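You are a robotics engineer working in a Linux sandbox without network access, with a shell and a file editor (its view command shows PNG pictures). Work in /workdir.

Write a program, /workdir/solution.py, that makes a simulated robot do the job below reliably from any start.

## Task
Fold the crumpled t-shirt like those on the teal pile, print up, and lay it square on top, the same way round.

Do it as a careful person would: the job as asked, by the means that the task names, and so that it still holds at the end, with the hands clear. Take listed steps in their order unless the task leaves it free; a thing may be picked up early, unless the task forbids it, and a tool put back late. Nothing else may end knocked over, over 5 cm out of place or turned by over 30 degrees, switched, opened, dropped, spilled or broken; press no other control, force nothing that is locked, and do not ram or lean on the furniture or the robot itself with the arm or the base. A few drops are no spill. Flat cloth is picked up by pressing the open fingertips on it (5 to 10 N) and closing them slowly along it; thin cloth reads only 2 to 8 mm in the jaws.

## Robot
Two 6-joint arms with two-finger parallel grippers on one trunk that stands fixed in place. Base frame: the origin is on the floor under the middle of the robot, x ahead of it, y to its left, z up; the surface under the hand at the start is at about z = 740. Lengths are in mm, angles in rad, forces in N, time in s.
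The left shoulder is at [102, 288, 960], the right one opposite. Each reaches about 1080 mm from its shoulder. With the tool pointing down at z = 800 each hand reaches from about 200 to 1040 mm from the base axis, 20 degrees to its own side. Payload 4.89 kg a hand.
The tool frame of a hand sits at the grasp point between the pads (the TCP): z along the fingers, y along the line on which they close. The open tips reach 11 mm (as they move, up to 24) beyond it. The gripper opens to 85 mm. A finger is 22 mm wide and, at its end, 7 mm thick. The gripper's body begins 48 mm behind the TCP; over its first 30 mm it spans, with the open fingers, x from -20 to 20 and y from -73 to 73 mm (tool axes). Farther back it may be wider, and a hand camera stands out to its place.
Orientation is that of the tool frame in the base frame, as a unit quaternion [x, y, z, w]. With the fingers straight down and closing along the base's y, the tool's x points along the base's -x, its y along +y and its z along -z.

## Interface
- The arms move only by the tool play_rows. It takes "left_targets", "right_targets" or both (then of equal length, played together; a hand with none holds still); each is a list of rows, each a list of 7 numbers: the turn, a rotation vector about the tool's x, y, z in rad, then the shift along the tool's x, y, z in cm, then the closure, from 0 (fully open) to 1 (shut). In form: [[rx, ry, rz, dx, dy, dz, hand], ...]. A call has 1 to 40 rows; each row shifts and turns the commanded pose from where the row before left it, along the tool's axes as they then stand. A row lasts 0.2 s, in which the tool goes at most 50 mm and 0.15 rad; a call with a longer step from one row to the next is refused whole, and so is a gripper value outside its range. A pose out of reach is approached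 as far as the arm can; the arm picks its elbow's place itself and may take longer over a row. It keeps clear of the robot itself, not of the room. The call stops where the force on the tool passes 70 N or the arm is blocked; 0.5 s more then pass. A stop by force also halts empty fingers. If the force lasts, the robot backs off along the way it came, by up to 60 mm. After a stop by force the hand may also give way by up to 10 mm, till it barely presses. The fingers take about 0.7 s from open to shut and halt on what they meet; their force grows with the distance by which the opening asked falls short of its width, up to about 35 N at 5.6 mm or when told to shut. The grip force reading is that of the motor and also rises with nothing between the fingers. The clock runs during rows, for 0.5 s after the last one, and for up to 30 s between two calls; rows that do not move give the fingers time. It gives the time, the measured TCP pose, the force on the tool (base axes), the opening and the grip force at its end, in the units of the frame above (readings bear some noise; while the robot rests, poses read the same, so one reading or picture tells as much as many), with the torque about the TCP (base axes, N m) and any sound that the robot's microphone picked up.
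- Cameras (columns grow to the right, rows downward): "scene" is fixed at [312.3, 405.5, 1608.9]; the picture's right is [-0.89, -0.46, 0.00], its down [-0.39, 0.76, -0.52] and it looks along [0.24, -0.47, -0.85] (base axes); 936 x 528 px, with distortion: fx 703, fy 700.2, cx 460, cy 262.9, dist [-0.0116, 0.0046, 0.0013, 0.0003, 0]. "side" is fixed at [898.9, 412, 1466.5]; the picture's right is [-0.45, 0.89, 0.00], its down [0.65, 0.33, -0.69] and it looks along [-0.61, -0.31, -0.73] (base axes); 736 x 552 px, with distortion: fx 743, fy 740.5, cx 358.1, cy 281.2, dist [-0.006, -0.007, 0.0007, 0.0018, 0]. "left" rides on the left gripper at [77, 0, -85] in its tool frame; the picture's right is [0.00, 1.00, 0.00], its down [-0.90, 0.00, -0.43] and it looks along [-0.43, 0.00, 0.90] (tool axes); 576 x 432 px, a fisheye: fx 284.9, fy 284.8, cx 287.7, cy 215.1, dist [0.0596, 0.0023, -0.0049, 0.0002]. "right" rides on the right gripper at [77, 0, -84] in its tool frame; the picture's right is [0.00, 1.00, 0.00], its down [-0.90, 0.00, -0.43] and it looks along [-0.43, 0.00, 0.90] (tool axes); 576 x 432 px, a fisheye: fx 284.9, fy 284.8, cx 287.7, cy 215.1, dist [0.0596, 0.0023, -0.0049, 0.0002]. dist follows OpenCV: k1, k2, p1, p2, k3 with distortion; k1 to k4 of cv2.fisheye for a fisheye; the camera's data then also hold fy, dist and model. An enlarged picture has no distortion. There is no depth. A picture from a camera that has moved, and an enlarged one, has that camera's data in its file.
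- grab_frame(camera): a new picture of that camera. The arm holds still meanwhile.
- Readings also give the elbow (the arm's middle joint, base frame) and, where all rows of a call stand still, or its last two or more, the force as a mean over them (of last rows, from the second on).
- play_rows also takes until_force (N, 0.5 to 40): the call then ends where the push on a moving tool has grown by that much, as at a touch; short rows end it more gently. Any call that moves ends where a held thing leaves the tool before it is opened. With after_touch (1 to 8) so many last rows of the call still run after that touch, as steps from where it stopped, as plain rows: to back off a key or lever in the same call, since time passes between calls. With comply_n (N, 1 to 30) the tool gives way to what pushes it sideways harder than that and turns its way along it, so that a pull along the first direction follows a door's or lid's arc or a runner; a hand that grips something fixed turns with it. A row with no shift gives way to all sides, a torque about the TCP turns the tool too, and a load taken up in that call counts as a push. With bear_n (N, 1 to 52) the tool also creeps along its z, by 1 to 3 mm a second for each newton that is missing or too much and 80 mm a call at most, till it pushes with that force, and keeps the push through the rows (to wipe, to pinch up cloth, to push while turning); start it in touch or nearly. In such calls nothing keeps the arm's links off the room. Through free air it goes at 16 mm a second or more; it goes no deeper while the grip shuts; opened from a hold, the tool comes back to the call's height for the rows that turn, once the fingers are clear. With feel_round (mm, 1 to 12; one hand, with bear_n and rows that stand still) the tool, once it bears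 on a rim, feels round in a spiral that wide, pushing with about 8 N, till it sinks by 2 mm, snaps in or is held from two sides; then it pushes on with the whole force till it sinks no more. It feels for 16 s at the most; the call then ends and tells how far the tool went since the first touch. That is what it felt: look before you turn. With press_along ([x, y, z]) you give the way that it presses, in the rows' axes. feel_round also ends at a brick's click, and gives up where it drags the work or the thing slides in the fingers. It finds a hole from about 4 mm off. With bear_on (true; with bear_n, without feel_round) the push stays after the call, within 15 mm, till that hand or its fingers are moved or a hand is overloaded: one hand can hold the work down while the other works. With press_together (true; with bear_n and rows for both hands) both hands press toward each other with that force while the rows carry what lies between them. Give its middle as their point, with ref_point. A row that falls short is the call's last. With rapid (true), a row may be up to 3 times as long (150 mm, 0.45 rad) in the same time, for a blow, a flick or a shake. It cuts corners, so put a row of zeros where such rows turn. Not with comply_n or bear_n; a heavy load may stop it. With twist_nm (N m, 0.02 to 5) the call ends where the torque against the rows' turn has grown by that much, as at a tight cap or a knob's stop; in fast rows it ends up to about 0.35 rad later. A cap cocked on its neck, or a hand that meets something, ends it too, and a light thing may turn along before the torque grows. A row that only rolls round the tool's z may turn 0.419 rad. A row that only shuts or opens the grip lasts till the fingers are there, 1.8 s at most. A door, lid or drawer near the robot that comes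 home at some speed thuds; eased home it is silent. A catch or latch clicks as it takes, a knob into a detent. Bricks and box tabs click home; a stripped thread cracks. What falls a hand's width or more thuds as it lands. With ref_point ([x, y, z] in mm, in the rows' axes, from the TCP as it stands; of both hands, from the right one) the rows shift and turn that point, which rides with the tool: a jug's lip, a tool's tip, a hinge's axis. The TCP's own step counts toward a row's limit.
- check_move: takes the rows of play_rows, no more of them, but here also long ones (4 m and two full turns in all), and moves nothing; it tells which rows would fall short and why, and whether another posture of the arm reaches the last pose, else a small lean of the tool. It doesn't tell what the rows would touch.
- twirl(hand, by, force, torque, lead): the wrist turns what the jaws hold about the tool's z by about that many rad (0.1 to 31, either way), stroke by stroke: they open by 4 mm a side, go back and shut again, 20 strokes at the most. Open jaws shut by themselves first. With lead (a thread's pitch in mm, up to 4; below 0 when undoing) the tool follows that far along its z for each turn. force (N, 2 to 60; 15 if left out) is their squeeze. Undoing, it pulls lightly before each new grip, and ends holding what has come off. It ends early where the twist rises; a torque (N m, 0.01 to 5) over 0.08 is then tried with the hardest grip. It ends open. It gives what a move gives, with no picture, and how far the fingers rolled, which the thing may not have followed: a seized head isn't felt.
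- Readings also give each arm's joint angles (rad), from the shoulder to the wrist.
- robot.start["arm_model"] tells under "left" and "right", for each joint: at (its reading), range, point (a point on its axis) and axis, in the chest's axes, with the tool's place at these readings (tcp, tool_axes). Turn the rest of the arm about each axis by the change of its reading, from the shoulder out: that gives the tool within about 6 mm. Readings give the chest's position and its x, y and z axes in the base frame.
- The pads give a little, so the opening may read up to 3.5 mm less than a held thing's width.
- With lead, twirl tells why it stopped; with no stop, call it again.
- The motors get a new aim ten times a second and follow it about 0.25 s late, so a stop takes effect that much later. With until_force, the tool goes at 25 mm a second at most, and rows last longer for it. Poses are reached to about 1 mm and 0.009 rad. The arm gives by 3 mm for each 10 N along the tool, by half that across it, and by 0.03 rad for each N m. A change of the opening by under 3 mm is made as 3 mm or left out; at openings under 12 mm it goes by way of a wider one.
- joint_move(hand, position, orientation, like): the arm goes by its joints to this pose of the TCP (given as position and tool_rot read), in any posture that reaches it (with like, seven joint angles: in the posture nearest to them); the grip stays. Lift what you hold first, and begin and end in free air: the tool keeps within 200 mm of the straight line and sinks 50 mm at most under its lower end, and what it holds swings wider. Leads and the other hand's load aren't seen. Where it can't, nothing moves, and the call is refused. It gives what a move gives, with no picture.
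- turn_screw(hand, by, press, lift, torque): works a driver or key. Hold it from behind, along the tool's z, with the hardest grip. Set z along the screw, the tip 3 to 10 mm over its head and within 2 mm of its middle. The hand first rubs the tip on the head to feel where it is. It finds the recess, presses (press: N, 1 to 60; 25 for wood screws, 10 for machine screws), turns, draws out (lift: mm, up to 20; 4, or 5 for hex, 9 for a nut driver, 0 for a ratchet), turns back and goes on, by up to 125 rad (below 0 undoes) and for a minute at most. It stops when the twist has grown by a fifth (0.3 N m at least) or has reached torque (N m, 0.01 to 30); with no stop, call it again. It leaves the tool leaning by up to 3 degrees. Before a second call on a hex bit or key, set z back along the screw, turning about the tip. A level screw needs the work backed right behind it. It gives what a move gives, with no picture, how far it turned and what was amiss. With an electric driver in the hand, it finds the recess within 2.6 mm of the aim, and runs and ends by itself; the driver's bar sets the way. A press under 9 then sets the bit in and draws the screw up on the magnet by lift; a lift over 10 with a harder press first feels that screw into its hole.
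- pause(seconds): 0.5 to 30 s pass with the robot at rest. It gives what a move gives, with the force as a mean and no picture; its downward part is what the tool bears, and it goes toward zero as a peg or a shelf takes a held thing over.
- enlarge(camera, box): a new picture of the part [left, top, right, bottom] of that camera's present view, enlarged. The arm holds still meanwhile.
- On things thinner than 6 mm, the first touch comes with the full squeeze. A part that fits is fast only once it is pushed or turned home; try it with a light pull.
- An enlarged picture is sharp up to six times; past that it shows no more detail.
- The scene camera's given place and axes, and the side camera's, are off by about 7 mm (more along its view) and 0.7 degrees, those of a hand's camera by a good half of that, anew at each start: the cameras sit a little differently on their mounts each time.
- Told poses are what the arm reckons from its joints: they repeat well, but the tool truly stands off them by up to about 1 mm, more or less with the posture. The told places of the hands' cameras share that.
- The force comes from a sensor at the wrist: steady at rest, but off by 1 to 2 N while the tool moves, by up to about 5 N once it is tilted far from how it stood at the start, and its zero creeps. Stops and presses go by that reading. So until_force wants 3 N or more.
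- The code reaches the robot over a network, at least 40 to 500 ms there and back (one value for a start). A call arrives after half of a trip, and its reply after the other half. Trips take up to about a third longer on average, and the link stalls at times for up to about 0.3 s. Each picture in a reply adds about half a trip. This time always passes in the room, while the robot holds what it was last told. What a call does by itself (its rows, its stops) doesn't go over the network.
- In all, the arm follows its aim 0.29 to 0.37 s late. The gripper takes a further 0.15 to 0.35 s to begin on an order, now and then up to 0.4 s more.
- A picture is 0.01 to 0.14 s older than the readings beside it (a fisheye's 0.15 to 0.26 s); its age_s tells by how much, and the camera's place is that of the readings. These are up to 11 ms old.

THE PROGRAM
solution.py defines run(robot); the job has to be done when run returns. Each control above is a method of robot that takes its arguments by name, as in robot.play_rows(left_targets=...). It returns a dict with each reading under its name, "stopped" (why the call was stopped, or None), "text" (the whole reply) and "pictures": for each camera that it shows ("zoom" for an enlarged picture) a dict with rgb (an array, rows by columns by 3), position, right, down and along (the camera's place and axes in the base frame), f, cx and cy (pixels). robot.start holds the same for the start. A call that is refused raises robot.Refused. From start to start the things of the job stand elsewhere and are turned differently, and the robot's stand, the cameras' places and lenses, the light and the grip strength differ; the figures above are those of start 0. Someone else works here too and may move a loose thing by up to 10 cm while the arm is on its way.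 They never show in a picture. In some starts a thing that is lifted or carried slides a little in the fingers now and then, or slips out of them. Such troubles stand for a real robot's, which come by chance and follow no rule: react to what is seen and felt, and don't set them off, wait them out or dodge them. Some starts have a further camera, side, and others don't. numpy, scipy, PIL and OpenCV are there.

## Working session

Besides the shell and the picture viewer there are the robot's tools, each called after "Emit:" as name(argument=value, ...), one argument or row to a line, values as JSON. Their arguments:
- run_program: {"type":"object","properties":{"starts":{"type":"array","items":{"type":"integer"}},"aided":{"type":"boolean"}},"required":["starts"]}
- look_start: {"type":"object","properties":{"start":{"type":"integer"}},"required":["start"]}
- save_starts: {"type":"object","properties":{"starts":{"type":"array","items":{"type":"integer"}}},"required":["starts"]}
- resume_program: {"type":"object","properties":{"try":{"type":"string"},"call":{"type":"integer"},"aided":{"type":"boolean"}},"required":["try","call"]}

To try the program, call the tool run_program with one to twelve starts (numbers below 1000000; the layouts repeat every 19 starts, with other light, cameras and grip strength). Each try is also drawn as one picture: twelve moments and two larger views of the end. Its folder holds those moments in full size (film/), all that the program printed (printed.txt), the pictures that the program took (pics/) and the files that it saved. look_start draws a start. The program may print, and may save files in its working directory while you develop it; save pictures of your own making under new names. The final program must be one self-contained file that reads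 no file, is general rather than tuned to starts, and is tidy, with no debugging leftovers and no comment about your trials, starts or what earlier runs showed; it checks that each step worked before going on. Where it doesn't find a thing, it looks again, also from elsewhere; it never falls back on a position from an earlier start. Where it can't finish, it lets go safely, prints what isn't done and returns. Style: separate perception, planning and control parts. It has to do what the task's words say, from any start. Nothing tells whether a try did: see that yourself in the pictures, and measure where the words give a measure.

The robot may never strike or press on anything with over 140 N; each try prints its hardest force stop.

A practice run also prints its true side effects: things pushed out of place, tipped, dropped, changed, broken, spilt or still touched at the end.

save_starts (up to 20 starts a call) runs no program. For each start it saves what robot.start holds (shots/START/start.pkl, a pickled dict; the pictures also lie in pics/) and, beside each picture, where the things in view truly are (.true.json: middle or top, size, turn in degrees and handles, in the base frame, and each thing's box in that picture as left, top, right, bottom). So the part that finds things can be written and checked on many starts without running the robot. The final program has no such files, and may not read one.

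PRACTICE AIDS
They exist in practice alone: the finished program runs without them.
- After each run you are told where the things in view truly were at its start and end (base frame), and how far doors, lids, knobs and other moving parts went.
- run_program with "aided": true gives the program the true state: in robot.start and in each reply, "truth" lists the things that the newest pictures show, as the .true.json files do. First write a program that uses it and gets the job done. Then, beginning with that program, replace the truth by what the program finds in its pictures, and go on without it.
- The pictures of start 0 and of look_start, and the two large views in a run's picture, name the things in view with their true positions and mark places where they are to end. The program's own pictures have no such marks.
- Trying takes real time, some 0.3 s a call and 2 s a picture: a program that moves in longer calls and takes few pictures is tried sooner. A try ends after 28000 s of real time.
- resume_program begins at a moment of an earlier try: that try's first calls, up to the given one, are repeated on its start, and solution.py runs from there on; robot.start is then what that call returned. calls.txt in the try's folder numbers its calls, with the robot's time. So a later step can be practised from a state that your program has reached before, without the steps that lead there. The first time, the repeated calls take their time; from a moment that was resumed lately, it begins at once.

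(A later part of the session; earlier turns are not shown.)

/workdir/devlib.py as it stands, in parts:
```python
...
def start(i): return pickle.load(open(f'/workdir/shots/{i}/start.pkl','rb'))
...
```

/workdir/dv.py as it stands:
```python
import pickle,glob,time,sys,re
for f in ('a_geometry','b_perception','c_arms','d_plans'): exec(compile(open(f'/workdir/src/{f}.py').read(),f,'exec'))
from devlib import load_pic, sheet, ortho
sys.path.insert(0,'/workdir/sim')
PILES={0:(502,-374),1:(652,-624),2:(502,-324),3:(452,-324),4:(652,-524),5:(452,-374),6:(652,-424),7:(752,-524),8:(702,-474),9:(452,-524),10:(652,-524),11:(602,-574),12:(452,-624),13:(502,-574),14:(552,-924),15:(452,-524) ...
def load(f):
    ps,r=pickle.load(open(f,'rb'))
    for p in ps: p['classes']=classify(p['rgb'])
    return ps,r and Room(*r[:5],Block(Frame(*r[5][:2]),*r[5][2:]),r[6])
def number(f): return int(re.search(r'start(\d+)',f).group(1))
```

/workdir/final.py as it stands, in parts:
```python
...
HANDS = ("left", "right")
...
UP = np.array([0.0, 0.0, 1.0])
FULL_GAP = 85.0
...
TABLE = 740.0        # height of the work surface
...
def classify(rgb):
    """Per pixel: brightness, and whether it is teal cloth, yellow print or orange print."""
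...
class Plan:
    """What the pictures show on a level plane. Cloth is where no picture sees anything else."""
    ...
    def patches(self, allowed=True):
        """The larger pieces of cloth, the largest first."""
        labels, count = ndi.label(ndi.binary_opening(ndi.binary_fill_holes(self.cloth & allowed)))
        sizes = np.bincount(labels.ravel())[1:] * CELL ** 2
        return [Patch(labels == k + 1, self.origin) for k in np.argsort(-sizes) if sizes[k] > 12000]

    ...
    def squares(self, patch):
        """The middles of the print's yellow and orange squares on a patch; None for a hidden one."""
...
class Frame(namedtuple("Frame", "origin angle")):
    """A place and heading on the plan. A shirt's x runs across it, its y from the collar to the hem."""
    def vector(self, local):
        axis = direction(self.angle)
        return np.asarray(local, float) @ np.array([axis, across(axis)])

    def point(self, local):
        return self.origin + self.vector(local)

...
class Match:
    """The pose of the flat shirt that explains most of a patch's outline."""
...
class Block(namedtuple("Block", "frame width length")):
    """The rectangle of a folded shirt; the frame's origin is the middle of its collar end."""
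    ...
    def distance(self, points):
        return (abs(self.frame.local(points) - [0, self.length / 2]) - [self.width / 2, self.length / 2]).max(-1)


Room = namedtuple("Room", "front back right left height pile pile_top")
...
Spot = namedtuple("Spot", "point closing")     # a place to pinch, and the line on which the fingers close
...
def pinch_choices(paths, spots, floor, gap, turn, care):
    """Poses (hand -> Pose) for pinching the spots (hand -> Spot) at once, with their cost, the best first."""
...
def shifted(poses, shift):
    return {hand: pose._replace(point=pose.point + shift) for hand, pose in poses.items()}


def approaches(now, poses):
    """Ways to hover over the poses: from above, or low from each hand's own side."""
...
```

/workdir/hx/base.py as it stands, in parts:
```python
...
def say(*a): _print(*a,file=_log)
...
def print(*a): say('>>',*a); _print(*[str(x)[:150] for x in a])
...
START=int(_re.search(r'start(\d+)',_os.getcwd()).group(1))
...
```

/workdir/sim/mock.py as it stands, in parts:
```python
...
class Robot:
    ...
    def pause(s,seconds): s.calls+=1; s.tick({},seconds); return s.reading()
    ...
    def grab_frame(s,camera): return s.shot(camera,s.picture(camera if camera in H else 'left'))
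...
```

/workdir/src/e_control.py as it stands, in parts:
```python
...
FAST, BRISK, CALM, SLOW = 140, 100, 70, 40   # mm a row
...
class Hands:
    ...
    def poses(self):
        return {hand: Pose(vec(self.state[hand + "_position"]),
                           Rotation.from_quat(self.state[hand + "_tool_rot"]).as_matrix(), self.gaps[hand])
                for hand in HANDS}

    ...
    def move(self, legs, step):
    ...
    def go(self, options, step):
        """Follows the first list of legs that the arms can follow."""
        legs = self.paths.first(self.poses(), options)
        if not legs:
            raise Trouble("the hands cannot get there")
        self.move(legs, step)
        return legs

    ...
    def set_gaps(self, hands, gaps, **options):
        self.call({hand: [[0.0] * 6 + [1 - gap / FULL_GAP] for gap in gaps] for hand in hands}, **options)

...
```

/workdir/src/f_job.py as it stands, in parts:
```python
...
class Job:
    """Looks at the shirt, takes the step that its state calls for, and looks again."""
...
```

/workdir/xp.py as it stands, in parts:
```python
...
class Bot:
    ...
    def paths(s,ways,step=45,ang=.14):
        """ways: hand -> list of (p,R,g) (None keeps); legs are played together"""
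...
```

```bash
cd /workdir && cat src/b_perception.py
```

```text
# --------------------------------------------------------------------------
# Perception
# --------------------------------------------------------------------------

TABLE = 740.0        # height of the work surface
CELL = 3.0           # size of a cell of the plan views


def project(picture, points):
    """Columns and rows at which a hand camera sees base-frame points; far off where it cannot."""
    offset = points - picture["position"]
    x, y, z = (offset @ picture[axis] for axis in ("right", "down", "along"))
    radius = np.hypot(x, y) + 1e-9
    angle = np.arctan2(radius, z)
    scale = angle * np.polyval([*picture["dist"][3::-1], 1], angle ** 2) / radius
    scale = np.where(angle < 1.2, scale, 1e9)
    return picture["f"] * x * scale + picture["cx"], picture["fy"] * y * scale + picture["cy"]


def classify(rgb):
    """Per pixel: brightness, and whether it is teal cloth, yellow print or orange print."""
    image = cv2.GaussianBlur(rgb.astype("f4"), (0, 0), 0.7) + 1
    grey = image.mean(2)
    image /= np.median(image[grey > np.percentile(grey, 75)], axis=0)
    red, green, blue = np.moveaxis(image, 2, 0)
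    teal = (red < 0.38 * (green + blue)) & (green > 0.06) & (green < 0.8) & (blue < 1.4 * green)
    warm = (blue < 0.55 * red) & (red > 0.25)
    yellow = warm & (green > 0.68 * red)
    return np.dstack([np.log(grey), teal, yellow, warm & ~yellow]).astype("f4")


def free_sight(picture, chains):
    """The pixels that no finger and no arm (chains of spheres: x, y, z, radius) hides."""
    free = np.ones(picture["rgb"].shape[:2], "u1")
    free[int(0.8 * len(free)):] = 0
    for chain in chains:
        chain = np.linspace(chain[:-1], chain[1:], 6).reshape(-1, 4)
        columns, rows = project(picture, chain[:, :3])
        sizes = 1.3 * picture["f"] * chain[:, 3] / norm(chain[:, :3] - picture["position"])
        for column, row, size in zip(columns, rows, sizes):
            if abs(column) + abs(row) < 3000:
                cv2.circle(free, (int(column), int(row)), int(size), 0, -1)
    return free


def signed_depth(mask):
    """How far each cell lies inside a region; negative outside."""
    return (ndi.distance_transform_edt(mask) - ndi.distance_transform_edt(~mask) + 0.5 - mask) * CELL


class Patch:
    """A region of the plan, with its outline."""

    def __init__(self, mask, origin):
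        cells = np.argwhere(mask)
        low = cells.min(0) - 60
        self.origin = origin + low * CELL
        self.points = origin + cells * CELL
        self.area = len(cells) * CELL ** 2
        self.centre = self.points.mean(0)
        self.mask = np.zeros(cells.max(0) - low + 60, bool)
        self.mask[tuple((cells - low).T)] = True
        self.depths = ndi.gaussian_filter(signed_depth(self.mask), 0.7)
        self.slopes = np.dstack(np.gradient(ndi.gaussian_filter(self.depths, 2)))
        contours = cv2.findContours(self.mask.astype("u1"), cv2.RETR_EXTERNAL, cv2.CHAIN_APPROX_NONE)[0]
        line = ndi.gaussian_filter1d(max(contours, key=len)[:, 0, ::-1] * CELL, 1, axis=0, mode="wrap")
        length = np.r_[0, np.cumsum(norm(np.diff(line, axis=0)))]
        marks = np.arange(0, length[-1], 6.0)
        line = self.origin + np.c_[np.interp(marks, length, line[:, 0]), np.interp(marks, length, line[:, 1])]
        self.normals = -self.inward(line)
        self.outline = line + self.normals * CELL / 2

    @classmethod
    def of_polygon(cls, corners):
        origin = corners.min(0)
        fine = np.round((corners - origin) / CELL * 8).astype("i4")
        mask = np.zeros(fine.max(0) // 8 + 2, "u1")
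        cv2.fillPoly(mask, [fine[:, ::-1].copy()], 1, shift=3)
        return cls(mask > 0, origin)

    def cell(self, points):
        index = np.clip(np.rint((points - self.origin) / CELL), 0, np.array(self.mask.shape) - 1).astype(int)
        return index[..., 0], index[..., 1]

    def depth(self, points):
        """How far points lie inside the outline; negative outside."""
        return self.depths[self.cell(points)]

    def inward(self, points):
        return unit(self.slopes[self.cell(points)])

    def tips(self):
        """The outline's jutting points as (point, inward direction, sharpness), the sharpest first."""
        fill = ndi.gaussian_filter(self.mask.astype("f4"), 28 / CELL)[self.cell(self.outline)]
        found = []
        for index in np.argsort(fill):
            point = self.outline[index]
            if fill[index] < 0.44 and all(norm(point - other) > 60 for other, _, _ in found):
                near = self.points[norm(self.points - point) < 50]
                found.append((point, unit(near.mean(0) - point), 1 - 2 * fill[index]))
        return found


class Plan:
    """What the pictures show on a level plane. Cloth is where no picture sees anything else."""

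    def __init__(self, pictures, low, high, height=TABLE + 4):
        self.origin = np.array(low, float)
        self.grid = np.stack(np.meshgrid(*(np.arange(a, b, CELL) for a, b in zip(low, high)), indexing="ij"), -1)
        points = np.dstack([self.grid, np.full(self.grid.shape[:2], height)])
        layers = []
        for picture in pictures:
            maps = [part.astype("f4") for part in project(picture, points)]
            layer = cv2.remap(picture["classes"], *maps, cv2.INTER_LINEAR)
            layer[cv2.remap(picture["free"], *maps, cv2.INTER_NEAREST) == 0] = np.nan
            layers.append(layer)
        layers = np.array(layers)
        sees = ~np.isnan(layers[..., 0])
        self.seen = sees.any(0)
        self.brightness = layers[..., 0]
        self.yellow, self.orange = (np.nansum(layers[..., k], 0) > 0.4 * sees.sum(0) for k in (2, 3))
        depths = np.zeros(sees.shape)
        for depth, layer, visible in zip(depths, layers, sees):
            cloth = ndi.binary_fill_holes(ndi.binary_closing(layer[..., 1:].sum(-1) > 0.5, iterations=2))
            depth[visible] = signed_depth(cloth | ~visible)[visible]
        self.cloth = (depths.sum(0) > 0) & (depths.min(0) > -5)
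        self.parallax = np.ptp(depths, axis=0) * sees.all(0)

    def patches(self, allowed=True):
        """The larger pieces of cloth, the largest first."""
        labels, count = ndi.label(ndi.binary_opening(ndi.binary_fill_holes(self.cloth & allowed)))
        sizes = np.bincount(labels.ravel())[1:] * CELL ** 2
        return [Patch(labels == k + 1, self.origin) for k in np.argsort(-sizes) if sizes[k] > 12000]

    def shows_all(self, patch):
        rim = np.rint((patch.outline + 9 * patch.normals - self.origin) / CELL).astype(int)
        return self.seen[tuple(np.clip(rim, 0, np.array(self.seen.shape) - 1).T)].mean() > 0.98

    def parallax_at(self, point):
        """How far the pictures disagree about the outline here: little where it lies on the plane."""
        return self.parallax[norm(self.grid - point) < 25].mean()

    def squares(self, patch):
        """The middles of the print's yellow and orange squares on a patch; None for a hidden one."""
        middles = []
        for colour in (self.yellow, self.orange):
            marks = ndi.binary_opening(ndi.binary_fill_holes(colour), iterations=2) & (patch.depth(self.grid) > 0)
            labels, count = ndi.label(ndi.binary_closing(marks, iterations=2))
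            square = self.grid[labels == np.bincount(labels.ravel())[1:].argmax() + 1] if count else []
            middles.append(vec(cv2.minAreaRect(square.astype("f4"))[0]) if len(square) * CELL ** 2 > 1500 else None)
        return middles

    def edge(self, axis, start, sign, band):
        """Where the bare table top ends, going from `start` along an axis within a band of the other."""
        grid = np.moveaxis(self.grid, axis, 0)[::sign]
        along, other = grid[:, 0, axis], grid[0, :, 1 - axis]
        bare = np.where(ndi.binary_dilation(self.cloth, iterations=8), np.nan, self.brightness)
        bare = np.moveaxis(bare, axis + 1, 0)[::sign, :, (other > band[0]) & (other < band[1])]
        steps = np.diff(bare, axis=0).reshape(len(bare) - 1, -1)
        slope = np.array([np.nanmedian(step) if np.isfinite(step).sum() > 20 else 0 for step in steps])
        falls = np.flatnonzero(((along[1:] - start) * sign > 0) & (np.convolve(slope, np.ones(10), "same") < -0.09))
        if not len(falls):
            raise Trouble("an edge of the table is not in view")
        return along[1 + falls[0] + slope[falls[0]:falls[0] + 20].argmin()]


class Frame(namedtuple("Frame", "origin angle")):
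    """A place and heading on the plan. A shirt's x runs across it, its y from the collar to the hem."""

    def vector(self, local):
        axis = direction(self.angle)
        return np.asarray(local, float) @ np.array([axis, across(axis)])

    def point(self, local):
        return self.origin + self.vector(local)

    def local(self, points):
        return Frame(0, -self.angle).vector(points - self.origin)


# The flat shirt: half of its outline from the back of the neck round to the hem, and its print.
HALF_OUTLINE = np.array([[0, 26], [42, 20], [76, 0], [92, 15], [201, 56], [358, 168],
                         [282, 287], [236, 268], [235, 665]], float)
SHIRT = Patch.of_polygon(np.vstack([HALF_OUTLINE, HALF_OUTLINE[:0:-1] * [-1, 1]]))
LENGTH = HALF_OUTLINE[-1, 1]
PRINT_LEVEL, PRINT_PITCH = 196.0, 138.0


def print_frame(yellow, orange):
    """The shirt's frame as its two coloured squares give it, if both show at their proper distance."""
    if yellow is None or orange is None or abs(norm(yellow - orange) / PRINT_PITCH - 1) > 0.2:
        return None
    frame = Frame((yellow + orange) / 2, heading(yellow - orange))
    return Frame(frame.point([0, -PRINT_LEVEL]), frame.angle)


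class Match:
    """The pose of the flat shirt that explains most of a patch's outline."""

    def __init__(self, patch, squares):
        self.patch = patch
        frames = [self.refine(frame) for frame in self.guesses()]
        printed = print_frame(*squares)
        if printed:
            frames.append(self.refine(printed))

        def shows_print(frame):
            spots = [frame.point([side * PRINT_PITCH / 2, PRINT_LEVEL]) for side in (1, -1)]
            return sum(seen is not None and norm(seen - spot) < 50 for seen, spot in zip(squares, spots))

        scores = [self.score(frame.local(patch.outline), Frame(0, -frame.angle).vector(patch.normals), 7)
                  * 6 + 200 * shows_print(frame) for frame in frames]
        self.frame, self.quality = frames[np.argmax(scores)], max(scores)
        self.print_up = shows_print(self.frame) > 0

    @staticmethod
    def score(points, normals, spread):
        depth = SHIRT.depth(points)
        along = np.exp(-0.5 * (depth / spread) ** 2) * (dot(SHIRT.inward(points), normals) < -0.85)
        return (along - np.clip((-depth - 15) / 40, 0, 0.6)).sum(-1)

    def guesses(self):
        """The best distinct ways of laying a piece of the shirt's outline on a piece of the patch's."""
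        def pieces(outline, every):
            ahead, behind = np.roll(outline, -7, 0)[::every], np.roll(outline, 7, 0)[::every]
            return (ahead + behind) / 2 @ [1, 1j], unit(ahead - behind) @ [1, 1j]

        (places, runs), (own_places, own_runs) = pieces(self.patch.outline, 8), pieces(SHIRT.outline, 2)
        turns = (runs[:, None] / own_runs).ravel()
        origins = np.repeat(places, len(own_places)) - turns * np.tile(own_places, len(places))
        points = (self.patch.outline[::5] @ [1, 1j] - origins[:, None]) / turns[:, None]
        normals = self.patch.normals[::5] @ [1, 1j] / turns[:, None]
        scores = self.score(np.dstack([points.real, points.imag]), np.dstack([normals.real, normals.imag]), 12)
        kept = []
        for k in np.argsort(-scores)[:300]:
            if len(kept) < 12 and all(abs(origins[k] - origins[j]) + 300 * abs(turns[k] - turns[j]) > 60 for j in kept):
                kept.append(k)
        return [Frame(vec(origins[k].real, origins[k].imag), np.angle(turns[k])) for k in kept]

    def refine(self, frame, centre=np.zeros(2), radius=np.inf, spreads=(20, 14, 10, 8, 7, 7)):
        """The frame moved to fit the patch's outline, within a radius round a point of the shirt."""
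        lever = min(radius, 300)
        for spread in spreads:
            points = frame.local(self.patch.outline)
            depth, inward = SHIRT.depth(points), SHIRT.inward(points)
            agree = (dot(frame.vector(inward), self.patch.normals) < -0.8) & (norm(points - centre) < radius)
            weight = np.exp(-0.25 * (depth / spread) ** 2) * agree
            rates = np.c_[inward, dot(across(points - centre), inward) / lever] * weight[:, None]
            change = np.linalg.solve(rates.T @ rates + 0.3 * np.eye(3), rates.T @ (depth * weight))
            moved = Frame(frame.point(centre + change[:2]), frame.angle + change[2] / lever)
            frame = Frame(moved.point(-centre), moved.angle)
        return frame

    def fits(self, frame):
        """Which points of the flat shirt's outline the patch's outline follows."""
        points = frame.point(SHIRT.outline)
        return ((abs(self.patch.depth(points)) < 10)
                & (dot(self.patch.inward(points), frame.vector(SHIRT.normals)) < -0.75))

    def part(self, centre, radius):
        """The frame of the part of the shirt round a point of its outline, if that part lies flat."""
        frame = self.refine(self.frame, centre, radius, (45, 35, 25, 18, 12, 9, 7))
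        near = norm(SHIRT.outline - centre) < radius
        if self.fits(frame)[near].mean() > 0.7 and abs(wrap(frame.angle - self.frame.angle)) < 0.4:
            return frame
        return None


class Block(namedtuple("Block", "frame width length")):
    """The rectangle of a folded shirt; the frame's origin is the middle of its collar end."""

    def centre(self):
        return self.frame.point([0, self.length / 2])

    def moved(self, shift):
        return Block(Frame(self.frame.origin + shift, self.frame.angle), self.width, self.length)

    def distance(self, points):
        return (abs(self.frame.local(points) - [0, self.length / 2]) - [self.width / 2, self.length / 2]).max(-1)


Room = namedtuple("Room", "front back right left height pile pile_top")


def boxiness(patch):
    """The share of its smallest enclosing rectangle that a patch fills."""
    return patch.area / np.prod(np.array(cv2.minAreaRect(patch.points.astype("f4"))[1]) + CELL)


def squared_frame(patch, frame):
    """A shirt's frame, turned about its print until it runs along the patch's long edges."""
    pivot, angle = frame.point([0, PRINT_LEVEL]), frame.angle
    for _ in range(2):
        turned = Frame(pivot, angle)
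        points, normals = turned.local(patch.outline), Frame(0, -angle).vector(patch.normals)
        sides = [points[side * normals[:, 0] > 0.9] for side in (1, -1)]
        angle -= np.mean([np.polyfit(side[:, 1], side[:, 0], 1)[0] for side in sides if len(side) > 10] or [0])
    return Frame(Frame(pivot, angle).point([0, -PRINT_LEVEL]), angle)


def borders(patch, frame):
    """A folded shirt's outline points in its frame: the side at -x, the side at +x, the end at +y."""
    points, normals = frame.local(patch.outline), Frame(0, -frame.angle).vector(patch.normals)
    return points[normals[:, 0] < -0.7], points[normals[:, 0] > 0.7], points[normals[:, 1] > 0.7]


class Folded(Block):
    """A shirt that lies print up with its sides folded under, and how neat it is."""

    @classmethod
    def of(cls, plan, patch):
        frame = print_frame(*plan.squares(patch))
        if not frame or boxiness(patch) < 0.7:
            return None
        frame = squared_frame(patch, frame)
        edges = borders(patch, frame)
        low, high, end = (np.median(edge[:, axis]) for edge, axis in zip(edges, (0, 0, 1)))
        points = frame.local(patch.outline)
        tips = [min(points[(side * points[:, 0] > 30) & (side * points[:, 0] < 115)], key=lambda p: p[1],
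                    default=np.zeros(2)) for side in (1, -1)]
        collar = np.mean(tips, axis=0)
        self = cls(Frame(frame.point([(low + high) / 2, collar[1]]), frame.angle), high - low, end - collar[1])
        self.off_centre = (collar[0] - low - high) / 2
        self.jutting = self.distance(patch.outline).max()
        return self if self.width < 380 else None


def measure_pile(pictures, near):
    """The top shirt of the pile and its height, from two pictures of its print."""
    def print_on(views, height):
        plan = Plan(views, near - 330, near + 330, height)
        patch = max(plan.patches(), key=lambda p: p.depth(near), default=None)
        frame = patch and print_frame(*plan.squares(patch))
        if not frame:
            raise Trouble("the pile's print is not in view")
        return patch, frame

    eyes = np.array([picture["position"] for picture in pictures])
    spots = np.array([print_on([picture], TABLE)[1].point([0, PRINT_LEVEL]) for picture in pictures])
    slopes = (eyes[:, :2] - spots) / (eyes[:, 2:] - TABLE)
    top = TABLE - (spots[0] - spots[1]) @ (slopes[0] - slopes[1]) / norm(slopes[0] - slopes[1]) ** 2
    patch, frame = print_on(pictures, top - 0.3 * (top - TABLE))
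    frame = squared_frame(patch, frame)
    low, high = frame.local(patch.outline).min(0), frame.local(patch.outline).max(0)
    return Block(Frame(frame.point([0, low[1]]), frame.angle), 2 * min(-low[0], high[0]), high[1] - low[1]), top


def measure_room(pictures, pile, pile_top):
    plan = Plan(pictures, (100, -1400), (1500, 1400), TABLE)
    x, y = pile.centre()
    front, back = (plan.edge(0, x, sign, (y - 150, y + 900)) for sign in (-1, 1))
    right, left = (plan.edge(1, y, sign, (front + 20, back - 60)) for sign in (-1, 1))
    return Room(front, back, right, left, TABLE, pile, pile_top)
```

```bash
cd /workdir && cat src/c_arms.py; cat mk.py lk.py; ls runs/009_start12 runs/009_start12/film runs/009_start12/pics | head -100; cat runs/009_start12/calls.txt | cut -c1-200 | tail -20
```

```text
# --------------------------------------------------------------------------
# Planning: arm paths
# --------------------------------------------------------------------------

Pose = namedtuple("Pose", "point axes gap", defaults=(None, None, None))


class Arm:
    """Closed-form model of one arm: its joint angles and a chain of spheres round its links."""

    HAND_SPHERES = np.array([[0, 52, -55, 20], [0, -52, -55, 20], [80, 0, -100, 20],
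                             [0, 0, -110, 45], [0, 0, -175, 45], [0, 0, -242, 55]], float)
    RADII = np.r_[[65] * 4, [58] * 2, [45] * 4, [55] * 2, HAND_SPHERES[:, 3]]

    def __init__(self, start, hand):
        model = start["arm_model"][hand]
        real = norm(np.array(model["axis"])) > 0.5
        points, axes = np.array(model["point"])[real], np.array(model["axis"])[real]
        links = norm(np.cross(np.diff(points, axis=0), axes[1]))
        self.side = SIDE[hand]
        self.limits = np.array(model["range"])[real]
        self.base = np.array(start["chest position"]) + points[0] @ np.array(start["chest axes"])
        self.upper, self.fore = links[1], links[2]
        self.offset = abs((points[4] - points[0]) @ axes[1])
        self.wrist = abs((points[5] - points[4]) @ axes[4])
        self.hand = (model["tcp"] - points[4]) @ model["tool_axes"][2]

    def _wrist(self, point, axes):
        """The arm's plane (outward, sideways), the wrist's offset and the forearm's end."""
        fingers = axes[..., 2]
        centre = point - self.hand * fingers - self.base
        radius = np.maximum(norm(centre[..., :2]), self.offset + 1)
        pan = np.arctan2(centre[..., 1], centre[..., 0]) + self.side * np.arcsin(self.offset / radius)
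        outward = np.stack([np.cos(pan), np.sin(pan), 0 * pan], -1)
        sideways = np.cross(UP, outward)
        link = unit(np.cross(fingers, sideways))
        end = centre - self.wrist * link + self.side * self.offset * sideways
        return pan, outward, sideways, link, end

    def slack(self, point, axes):
        """How much farther the arm could stretch at these poses."""
        return self.upper + self.fore - norm(self._wrist(point, axes)[-1])

    def solve(self, point, axes):
        """Joint angles, sphere centres and whether the pose is reached, for any number of poses."""
        pan, outward, sideways, link, end = self._wrist(point, axes)
        span = norm(end)
        elbow = np.arccos(np.clip((span ** 2 - self.upper ** 2 - self.fore ** 2)
                                  / (2 * self.upper * self.fore), -1, 1))
        lift = (np.arctan2(dot(end, outward), end[..., 2])
                - np.arctan2(self.fore * np.sin(elbow), self.upper + self.fore * np.cos(elbow)))
        bend = lift + elbow - np.arctan2(-link[..., 2], dot(link, outward))
        swing = np.arccos(np.clip(-self.side * dot(axes[..., 2], sideways), -1, 1))
        roll = -self.side * np.arctan2(dot(np.cross(-link, axes[..., 0]), axes[..., 2]),
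                                       dot(-link, axes[..., 0]))
        joints = np.stack([-self.side * pan, lift, elbow, bend, swing, roll], -1)
        reached = (np.all((joints > self.limits[:, 0] + 0.04) & (joints < self.limits[:, 1] - 0.04), -1)
                   & (span < self.upper + self.fore - 6) & (span > 175) & (np.sin(swing) > 0.25))
        upper = self.upper * (np.sin(lift)[..., None] * outward + np.cos(lift)[..., None] * UP)
        inward = -self.side * self.offset * sideways
        chain = ([inward + upper * t for t in (0.1, 0.4, 0.7, 1)] + [upper + inward / 2]
                 + [upper + (end - upper) * t for t in (0, 0.2, 0.4, 0.6, 0.8, 1)] + [end + inward])
        hand = point[..., None, :] + self.HAND_SPHERES[:, :3] @ np.swapaxes(axes, -1, -2)
        return joints, np.concatenate([self.base + np.stack(chain, -2), hand], -2), reached

    def lean(self, points, axes):
        """The orientations, leant outward just as far as reaching the points needs."""
        angles = np.linspace(0, 1.7, 35)
        hinge = unit(np.cross(points - self.base, UP))
        leant = rotation(hinge[:, None] * angles[:, None]) @ axes[:, None]
        slacks = np.maximum.accumulate(self.slack(points[:, None], leant), axis=1)
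        needed = [np.interp(20, row[:row.argmax() + 1], angles[:row.argmax() + 1]) for row in slacks]
        return rotation(hinge * np.array(needed)[:, None]) @ axes


class Paths:
    """Turns legs (hand -> Pose, None keeping a part) into short steps that are checked in the room."""

    def __init__(self, start):
        self.arms = {hand: Arm(start, hand) for hand in HANDS}
        self.room = None

    def clearance(self, spheres):
        """The least distance of an arm from the table, the pile and the walls."""
        room, (x, y, z) = self.room, np.moveaxis(spheres, -1, 0)
        if room is None:
            return np.full(x.shape[:-1], np.inf)
        from_pile = np.maximum(room.pile.distance(spheres[..., :2]), z - room.pile_top)
        gaps = np.minimum.reduce([z - room.height, room.back - x, y - room.right, from_pile])
        return (gaps - Arm.RADII).min(-1)

    def feasible(self, hand, point, axes):
        joints, spheres, reached = self.arms[hand].solve(point, axes)
        return joints, reached & (self.clearance(spheres) > 8)

    def in_view(self, hand, poses):
        """Chains of spheres round what a hand's camera sees of the robot: its fingers and the other arm."""
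        own, other = poses[hand], poses[OTHER[hand]]
        fingers = [np.c_[own.point + np.array([[0, side * 47, 9], [0, side * 56, -30]]) @ own.axes.T, [13, 16]]
                   for side in (1, -1)]
        arm = np.c_[self.arms[OTHER[hand]].solve(other.point, other.axes)[1], Arm.RADII]
        return fingers + [np.vstack([arm[:12], arm[:11:-1], vec(other.point, 45)])]

    def first(self, now, options):
        """The first list of legs that the arms can follow from the poses `now`; None if there is none."""
        for legs in options:
            try:
                self.tracks(now, legs)
                return legs
            except Trouble:
                continue
        return None

    def tracks(self, now, legs):
        """Close-set poses for both hands from their poses `now` through the legs."""
        dense = {hand: [[part] for part in now[hand]] for hand in HANDS}
        for leg in legs:
            moves = {}
            for hand in HANDS:
                first = Pose(*(parts[-1] for parts in dense[hand]))
                last = Pose(*(a if b is None else b for a, b in zip(first, leg.get(hand, Pose()))))
                moves[hand] = first, last, turn_between(first.axes, last.axes)
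            count = int(max(max(norm(b.point - a.point) / 15, norm(turn) / 0.05)
                            for a, b, turn in moves.values())) + 1
            share = np.arange(1, count + 1)[:, None] / count
            for hand, (first, last, turn) in moves.items():
                dense[hand][0].extend(first.point + (last.point - first.point) * share)
                dense[hand][1].extend(first.axes @ rotation(turn * share))
                dense[hand][2].extend([last.gap] * count)
        tracks = {}
        for hand, parts in dense.items():
            points, axes, gaps = map(np.array, parts)
            if np.ptp(points, axis=0).any():
                axes[1:] = self.arms[hand].lean(points[1:], axes[1:])
            tracks[hand] = Pose(points, axes, gaps)
        self.check(tracks)
        return tracks

    def check(self, tracks):
        """A path may leave a tight spot, but it may not enter one."""
        spheres = {}
        for hand, track in tracks.items():
            joints, spheres[hand], reached = self.arms[hand].solve(track.point, track.axes)
            if (~reached[1:] & reached[:-1]).any() or abs(np.diff(joints, axis=0)).max() > 1:
                raise Trouble(f"the {hand} hand cannot reach that far")
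            clear = self.clearance(spheres[hand])
            if clear.min() < min(5, clear[0] - 3):
                raise Trouble(f"the {hand} arm would touch the room")
        apart = norm(spheres["left"][:, :, None] - spheres["right"][:, None]) - Arm.RADII[:, None] - Arm.RADII
        if apart.min() < min(30, apart[0].min() - 3):
            raise Trouble("the arms would meet")

    @staticmethod
    def thin(tracks, step):
        """The tracks in even rows of at most `step` mm."""
        turns = {hand: turn_between(t.axes[:-1], t.axes[1:]) for hand, t in tracks.items()}
        cost = np.max([np.maximum(norm(np.diff(t.point, axis=0)) / step, norm(turns[hand]) / (0.0029 * step))
                       for hand, t in tracks.items()], axis=0)
        total = np.r_[0, np.cumsum(cost + 1e-6)]
        marks = np.interp(np.linspace(0, total[-1], math.ceil(total[-1]) + 1), total, np.arange(len(total)))
        index = np.minimum(marks.astype(int), len(cost) - 1)
        share = (marks - index)[:, None]
        return {hand: Pose(t.point[index] * (1 - share) + t.point[index + 1] * share,
                           t.axes[index] @ rotation(turns[hand][index] * share), t.gap[index + 1])
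                for hand, t in tracks.items()}

"""concatenate the parts; with an argument, append a dev harness"""
import sys,glob
src='\n\n'.join(open(f).read() for f in sorted(glob.glob('/workdir/src/[a-z]_*.py')))
open('/workdir/final.py','w').write(src)
if len(sys.argv)>1:
    src+='\n\n'+open('/workdir/hx/base.py').read()+'\n\n'+''.join(open(f'/workdir/hx/{a}.py').read() for a in sys.argv[1:] if a!='base')
open('/workdir/solution.py','w').write(src)
"""lk.py cols scale dir[:first[:count]]... : sheet of the looks with the match"""
from dv import *
def tile(f,k=3.,wide=False):
    ps,r=load(f)
    if r is None: return
    pl=Plan(ps,(r.front-12,r.right),(r.back,r.left)); pa=pl.patches(r.pile.distance(pl.grid)>45)
    x1=r.back+10; y1=r.left+20; y0=r.right if wide else r.pile.centre()[1]+120
    im=np.ascontiguousarray(ortho(ps[0],744,(r.front-40,x1),(y0,y1),k,False)); uv=lambda q:(int((y1-q[1])/k),int((x1-q[0])/k)); t=''
    if pa:
        p=pa[0]; m=Match(p,pl.squares(p))
        for q,ok in list(zip(m.frame.point(SHIRT.outline),m.fits(m.frame)))[::2]: cv2.circle(im,uv(q),1,(0,255,0) if ok else (0,0,255),-1)
        for g in (1,-1):
            sd=Side(m,g)
            for h,c in ((sd.seam_hold(),(255,0,255)),(sd.fold_hold(282),(0,255,255))):
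                for sp in h.spots if h else []: cv2.line(im,uv(sp.point-20*sp.closing),uv(sp.point+20*sp.closing),c,2)
        t=f'q{m.quality:.0f} {"UP" if m.print_up else ""} a{p.area/1000:.0f}'
    cv2.putText(im,f'{number(f)}:{f[-7:-4]} '+t,(3,12),0,.45,(255,0,0),1); return im
if __name__=='__main__':
    ims=[]
    for a in sys.argv[3:]:
        d,*o=a.split(':'); o=[int(x) for x in o]+[0,99][len(o):]
        fs=[f for f in sorted(glob.glob(d+'/p*.pkl')) if int(f[-7:-4])>=o[0]]
        ims+=[t for t in (tile(f,float(sys.argv[2])) for f in fs[:o[1]]) if t is not None]
    cv2.imwrite('v/a.png',sheet(ims,int(sys.argv[1])))
runs/009_start12:
calls.txt
film
film.png
log.txt
p003.pkl
p006.pkl
p008.pkl
p010.pkl
p013.pkl
p020.pkl
p031.pkl
p042.pkl
pics
printed.txt
solution.py

runs/009_start12/film:
00_0s.png
01_5s.png
02_19s.png
03_27s.png
04_37s.png
05_43s.png
06_55s.png
07_62s.png
08_68s.png
09_74s.png
10_90s.png
11_90s.png

runs/009_start12/pics:
000_left.json
000_left.png
000_right.json
000_right.png
000_scene.json
000_scene.png
000_side.json
000_side.png
002_left.json
002_left.png
003_right.json
003_right.png
005_left.json
005_left.png
006_right.json
006_right.png
009_right.json
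009_right.png
011_right.json
011_right.png
014_left.json
014_left.png
015_right.json
015_right.png
024_right.json
024_right.png
037_left.json
037_left.png
038_right.json
038_right.png
052_left.json
052_left.png
053_right.json
053_right.png
26 45.5 s play_rows
27 48.1 s play_rows
28 49.5 s play_rows
29 51.2 s play_rows
30 51.4 s grab_frame
31 51.7 s grab_frame
32 54.8 s play_rows
33 56.0 s play_rows
34 61.7 s play_rows
35 65.1 s play_rows
36 68.4 s play_rows
37 71.6 s play_rows
38 74.0 s play_rows
39 75.4 s play_rows
40 78.3 s play_rows
41 78.5 s grab_frame
42 78.7 s grab_frame
43 82.7 s play_rows
44 83.9 s play_rows
45 89.7 s play_rows
```

```bash
cd /workdir && export OMP_NUM_THREADS=1 && python3 lk.py 5 3.6 runs/009_start13:40 runs/009_start11:40 runs/009_start12:40 && cat runs/009_start12/log.txt | tail -12 | cut -c1-300
```

```text
#36 spread/stretch n4 real 437 clk 68.4 stopped in row 4 (right hand): the force on the tool changed by as muc l[326, 320, 1363] F[0.3, -2.8, -0.8] gap 3.1 gf 8.2 r[321, -321, 1358] F[0.3, 3.3, 0.3] gap 2.4 gf 9.4
#37 open_out/spread n12 real 458 clk 71.6  l[913, 318, 781] F[-1.3, -3.0, -0.3] gap 2.9 gf 8.0 r[913, -317, 781] F[-0.1, 2.5, 1.6] gap 2.4 gf 9.4
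#38 spread/release n1 real 472 clk 74.0  l[913, 318, 779] F[0.3, -0.5, -0.3] gap 37.9 gf 0.1 r[912, -316, 780] F[0.3, 0.4, 0.3] gap 38.4 gf 0.0
#39 spread/release n3 real 479 clk 75.4  l[912, 317, 888] F[-0.2, -0.9, -0.8] gap 37.9 gf 0.1 r[913, -316, 890] F[0.8, 0.1, -0.2] gap 38.4 gf 0.0
#40 look/travel n6 real 483 clk 78.3  l[414, 237, 1400] F[-0.3, -0.1, -0.3] gap 85.2 gf 0.1 r[414, -240, 1397] F[-0.1, 0.4, 0.4] gap 85.2 gf 0.0
#42 pictures ('left', 'right')
match 1175 up True area 267993.0 ['hc', 'shc']
DO exp B
#43 expB/pinch n7 real 494 clk 82.7  l[929, 7, 795] F[-1.3, 1.0, -0.8] gap 38.4 gf 0.0 r[562, 0, 792] F[-0.1, -0.1, 0.6] gap 38.4 gf 0.0
#44 expB/pinch n2 real 501 clk 83.9  l[927, 7, 771] F[-0.9, 1.2, -0.3] gap 38.4 gf 0.1 r[564, 1, 769] F[0.3, 0.2, 1.4] gap 38.4 gf 0.0
#45 expB/pinch n1 real 537 clk 89.7  l[929, 7, 768] F[-3.0, 1.6, 6.4] gap 0.0 gf 18.8 r[564, 1, 768] F[0.0, -0.2, 7.4] gap 3.6 gf 7.2
>> exp the left hand has no cloth
```

View /workdir/v/a.png

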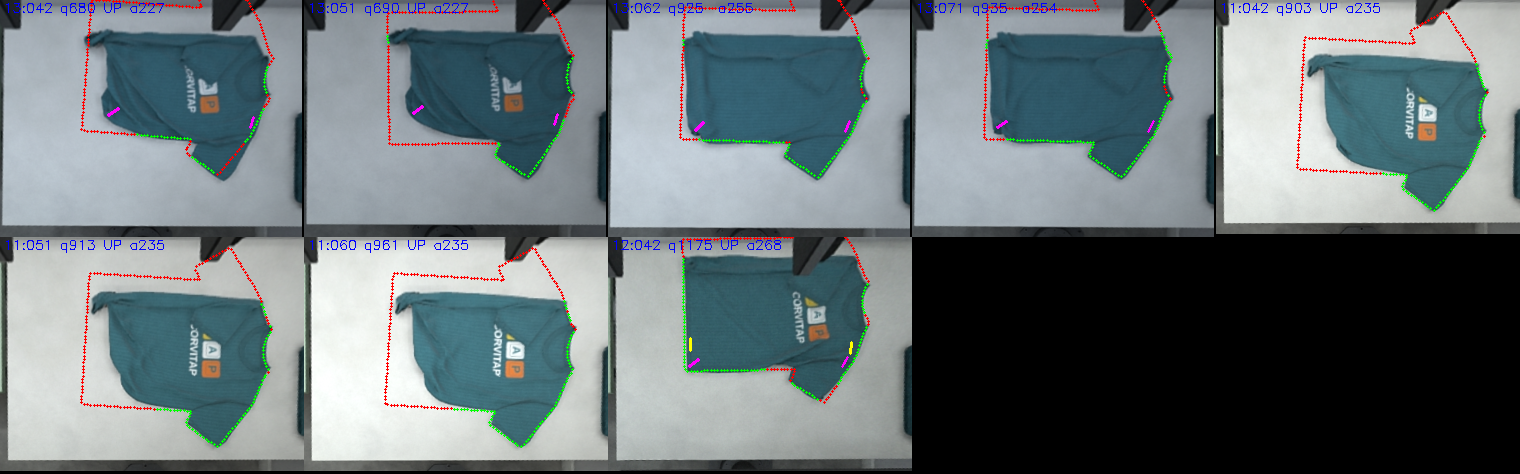

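View /workdir/runs/009_start12/film.png

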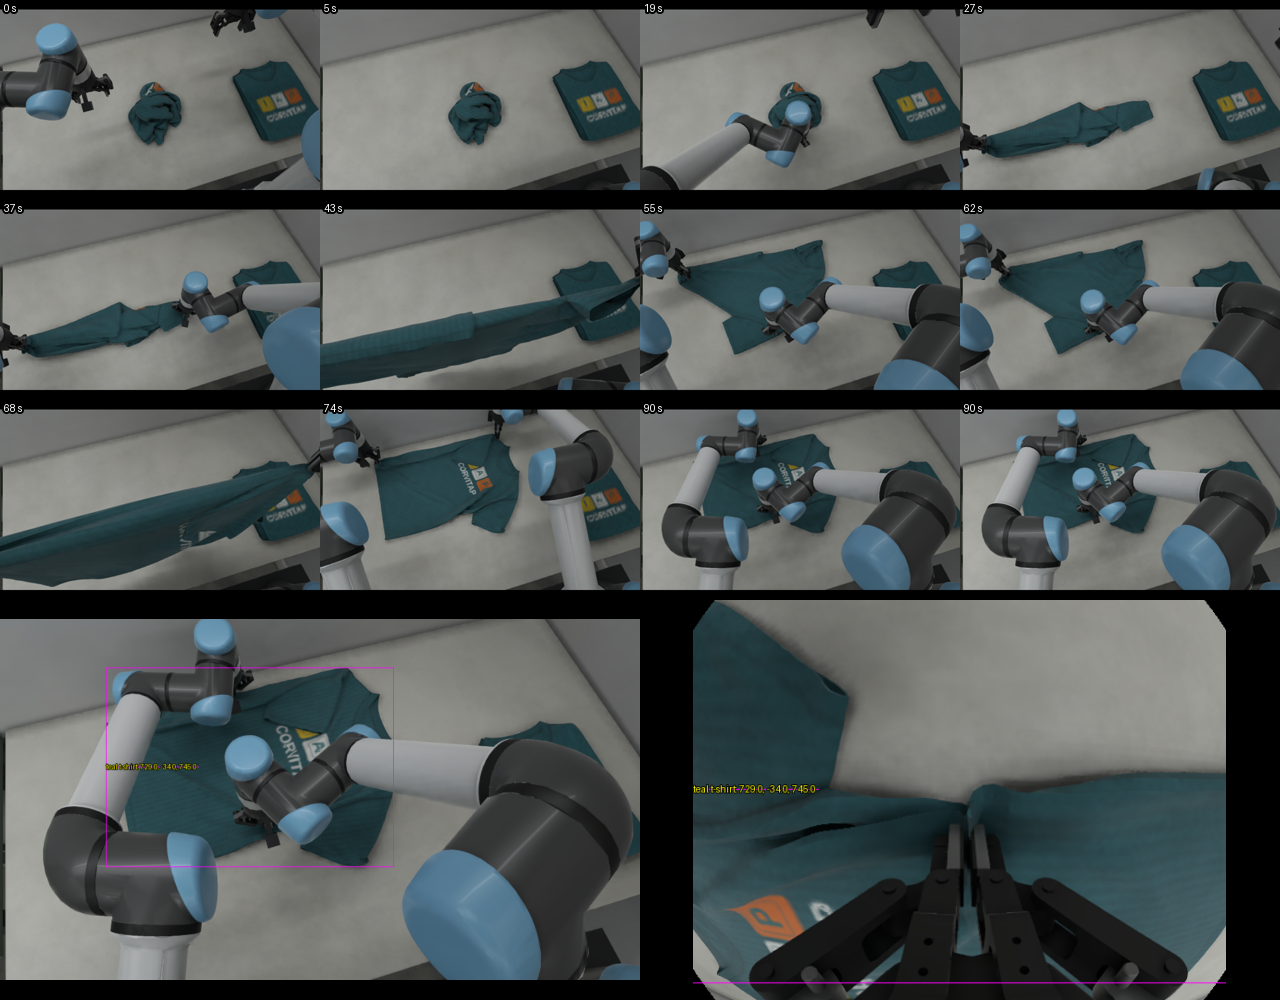

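```bash
cd /workdir && ls shots | head -30; cat dv.py | head -60; python3 -c "
import pickle
s=pickle.load(open('shots/12/start.pkl','rb')); print(s.keys())"; cat runs/009_start12/printed.txt | tail -20
```

```text
0
1
10
11
12
13
14
15
16
17
18
2
3
4
5
6
7
8
9
import pickle,glob,time,sys,re
for f in ('a_geometry','b_perception','c_arms','d_plans'): exec(compile(open(f'/workdir/src/{f}.py').read(),f,'exec'))
from devlib import load_pic, sheet, ortho
sys.path.insert(0,'/workdir/sim')
PILES={0:(502,-374),1:(652,-624),2:(502,-324),3:(452,-324),4:(652,-524),5:(452,-374),6:(652,-424),7:(752,-524),8:(702,-474),9:(452,-524),10:(652,-524),11:(602,-574),12:(452,-624),13:(502,-574),14:(552,-924),15:(452,-524),16:(702,-674),17:(502,-324),18:(452,-524)}
def load(f):
    ps,r=pickle.load(open(f,'rb'))
    for p in ps: p['classes']=classify(p['rgb'])
    return ps,r and Room(*r[:5],Block(Frame(*r[5][:2]),*r[5][2:]),r[6])
def number(f): return int(re.search(r'start(\d+)',f).group(1))
dict_keys(['stopped', 'text', 'clock', 'left_position', 'left_tool_rot', 'left_contact_force', 'left_ft_torque', 'left_finger_gap', 'left_grip_force', 'left_joint angles', 'left_elbow', 'right_position', 'right_tool_rot', 'right_contact_force', 'right_ft_torque', 'right_finger_gap', 'right_grip_force', 'right_joint angles', 'right_elbow', 'chest position', 'chest axes', 'pictures', 'arm_model'])
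exp the left hand has no cloth
```

```bash
cd /workdir && cat > hx/res.py <<'EOF'
# ---- dev harness: resuming
def resumed(robot,pkl):
    say('start keys',list(robot.start))
    first=_pickle.load(open(f'/workdir/shots/{START%19}/start.pkl','rb'))
    for k,v in first.items():
        if k in('arm_model','chest position','chest axes'): robot.start.setdefault(k,v)
    job=Job(robot); ps,r=_pickle.load(open('/workdir/runs/'+pkl,'rb'))
    job.room=job.paths.room=Room(*r[:5],Block(Frame(*r[5][:2]),*r[5][2:]),r[6])
    if 'left_position' not in robot.start: job.hands.state=robot.pause(seconds=0.5)
    job.hands.gaps={h:(0 if job.hands.state[h+'_finger_gap']<15 else FULL_GAP) for h in HANDS}
    for p in ps: p['classes']=classify(p['rgb'])
    room=job.room
    plan=Plan(ps,(room.front-12,room.right),(room.back,room.left)); patch=plan.patches(room.pile.distance(plan.grid)>45)[0]
    return job,plan,patch
def shot(job,tag,cams=HANDS):
    for c in cams:
        r=job.hands.robot.grab_frame(camera=c); _n[0]+=1; cv2.imwrite(f'x_{tag}_{c}.jpg',r['pictures'][c]['rgb'][:,:,::-1])
EOF
cat > hx/exp2.py <<'EOF'
def run(robot):
    job,plan,patch=resumed(robot,'009_start12/p042.pkl'); H=job.hands
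    m=Match(patch,plan.squares(patch)); fr=m.frame
    near=np.sign(fr.vector([1,0])[0])*-1
    def trial(tag,sl,sr,gap,steps,force=7,pics=False):
        spots={'left':Spot(fr.point([near*sl[0],sl[1]]),fr.vector(sl[2])),'right':Spot(fr.point([near*sr[0],sr[1]]),fr.vector(sr[2]))}
        now=H.poses()
        legs=H.go((w for _,p in pinch_choices(job.paths,spots,TABLE,gap,0,4) for w in approaches(now,p)),FAST)
        H.move([shifted(legs[-1],-23*UP)],20)
        if pics:
            for k,g in enumerate([gap,gap*.7,gap*.45,gap*.2,0]):
                H.set_gaps(HANDS,[g],bear_n=force); shot(job,f'{tag}{k}')
        else:
            H.set_gaps(HANDS,list(np.linspace(gap,0,steps+1)[1:]),bear_n=force); shot(job,tag)
        say('RESULT',tag,gap,steps,force,[H.state[h+'_finger_gap'] for h in HANDS])
        H.set_gaps(HANDS,[gap],bear_n=4)
        H.move([shifted(H.poses(),40*UP)],46)
    X,Y=[1,0],[0,1]
    trial('a',(140,640,X),(140,75,X),38,1,pics=True)
    trial('b',(0,640,X),(100,250,Y),38,8)
    trial('c',(-110,640,X),(0,90,X),60,1)
    trial('d',(140,520,Y),(0,300,X),60,8)
    trial('e',(-20,520,X),(270,190,X),85,1)
    trial('f',(-130,520,Y),(-50,180,Y),85,10)
    shot(job,'end',['scene'])
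EOF
python3 mk.py res exp2
```

```text
(no output)
```

Emit:
resume_program(
  try="009_start12",
  call=42,
)

```text
start 12: the program ran to its end; ended at 185 s after 55 calls; force stops 0; side effects: none; picture: runs/010_start12/film.png
truly, at the start (base frame, mm): teal t-shirt middle [535.0, -89.0, 781.0], its own corners (two of the hem, then the upper outer ends) [[395.0, -59.0, 742.0], [533.0, -71.0, 741.0], [457.0, -174.0, 743.0], [458.0, -17.0, 741.0]], the middle of its top edge [675.0, -84.0, 749.0], 13% lying open; folded teal t-shirt middle [452.0, -624.0, 769.0], turned -89.0 degrees; folded teal t-shirt middle [469.0, -619.0, 749.0], turned -91.0 degrees
truly, at the end (base frame, mm): teal t-shirt middle [729.0, -31.0, 747.0], its own corners (two of the hem, then the upper outer ends) [[891.0, 282.0, 765.0], [591.0, 293.0, 742.0], [443.0, -166.0, 746.0], [762.0, -197.0, 760.0]], the middle of its top edge [757.0, -320.0, 742.0], 71% lying open
```

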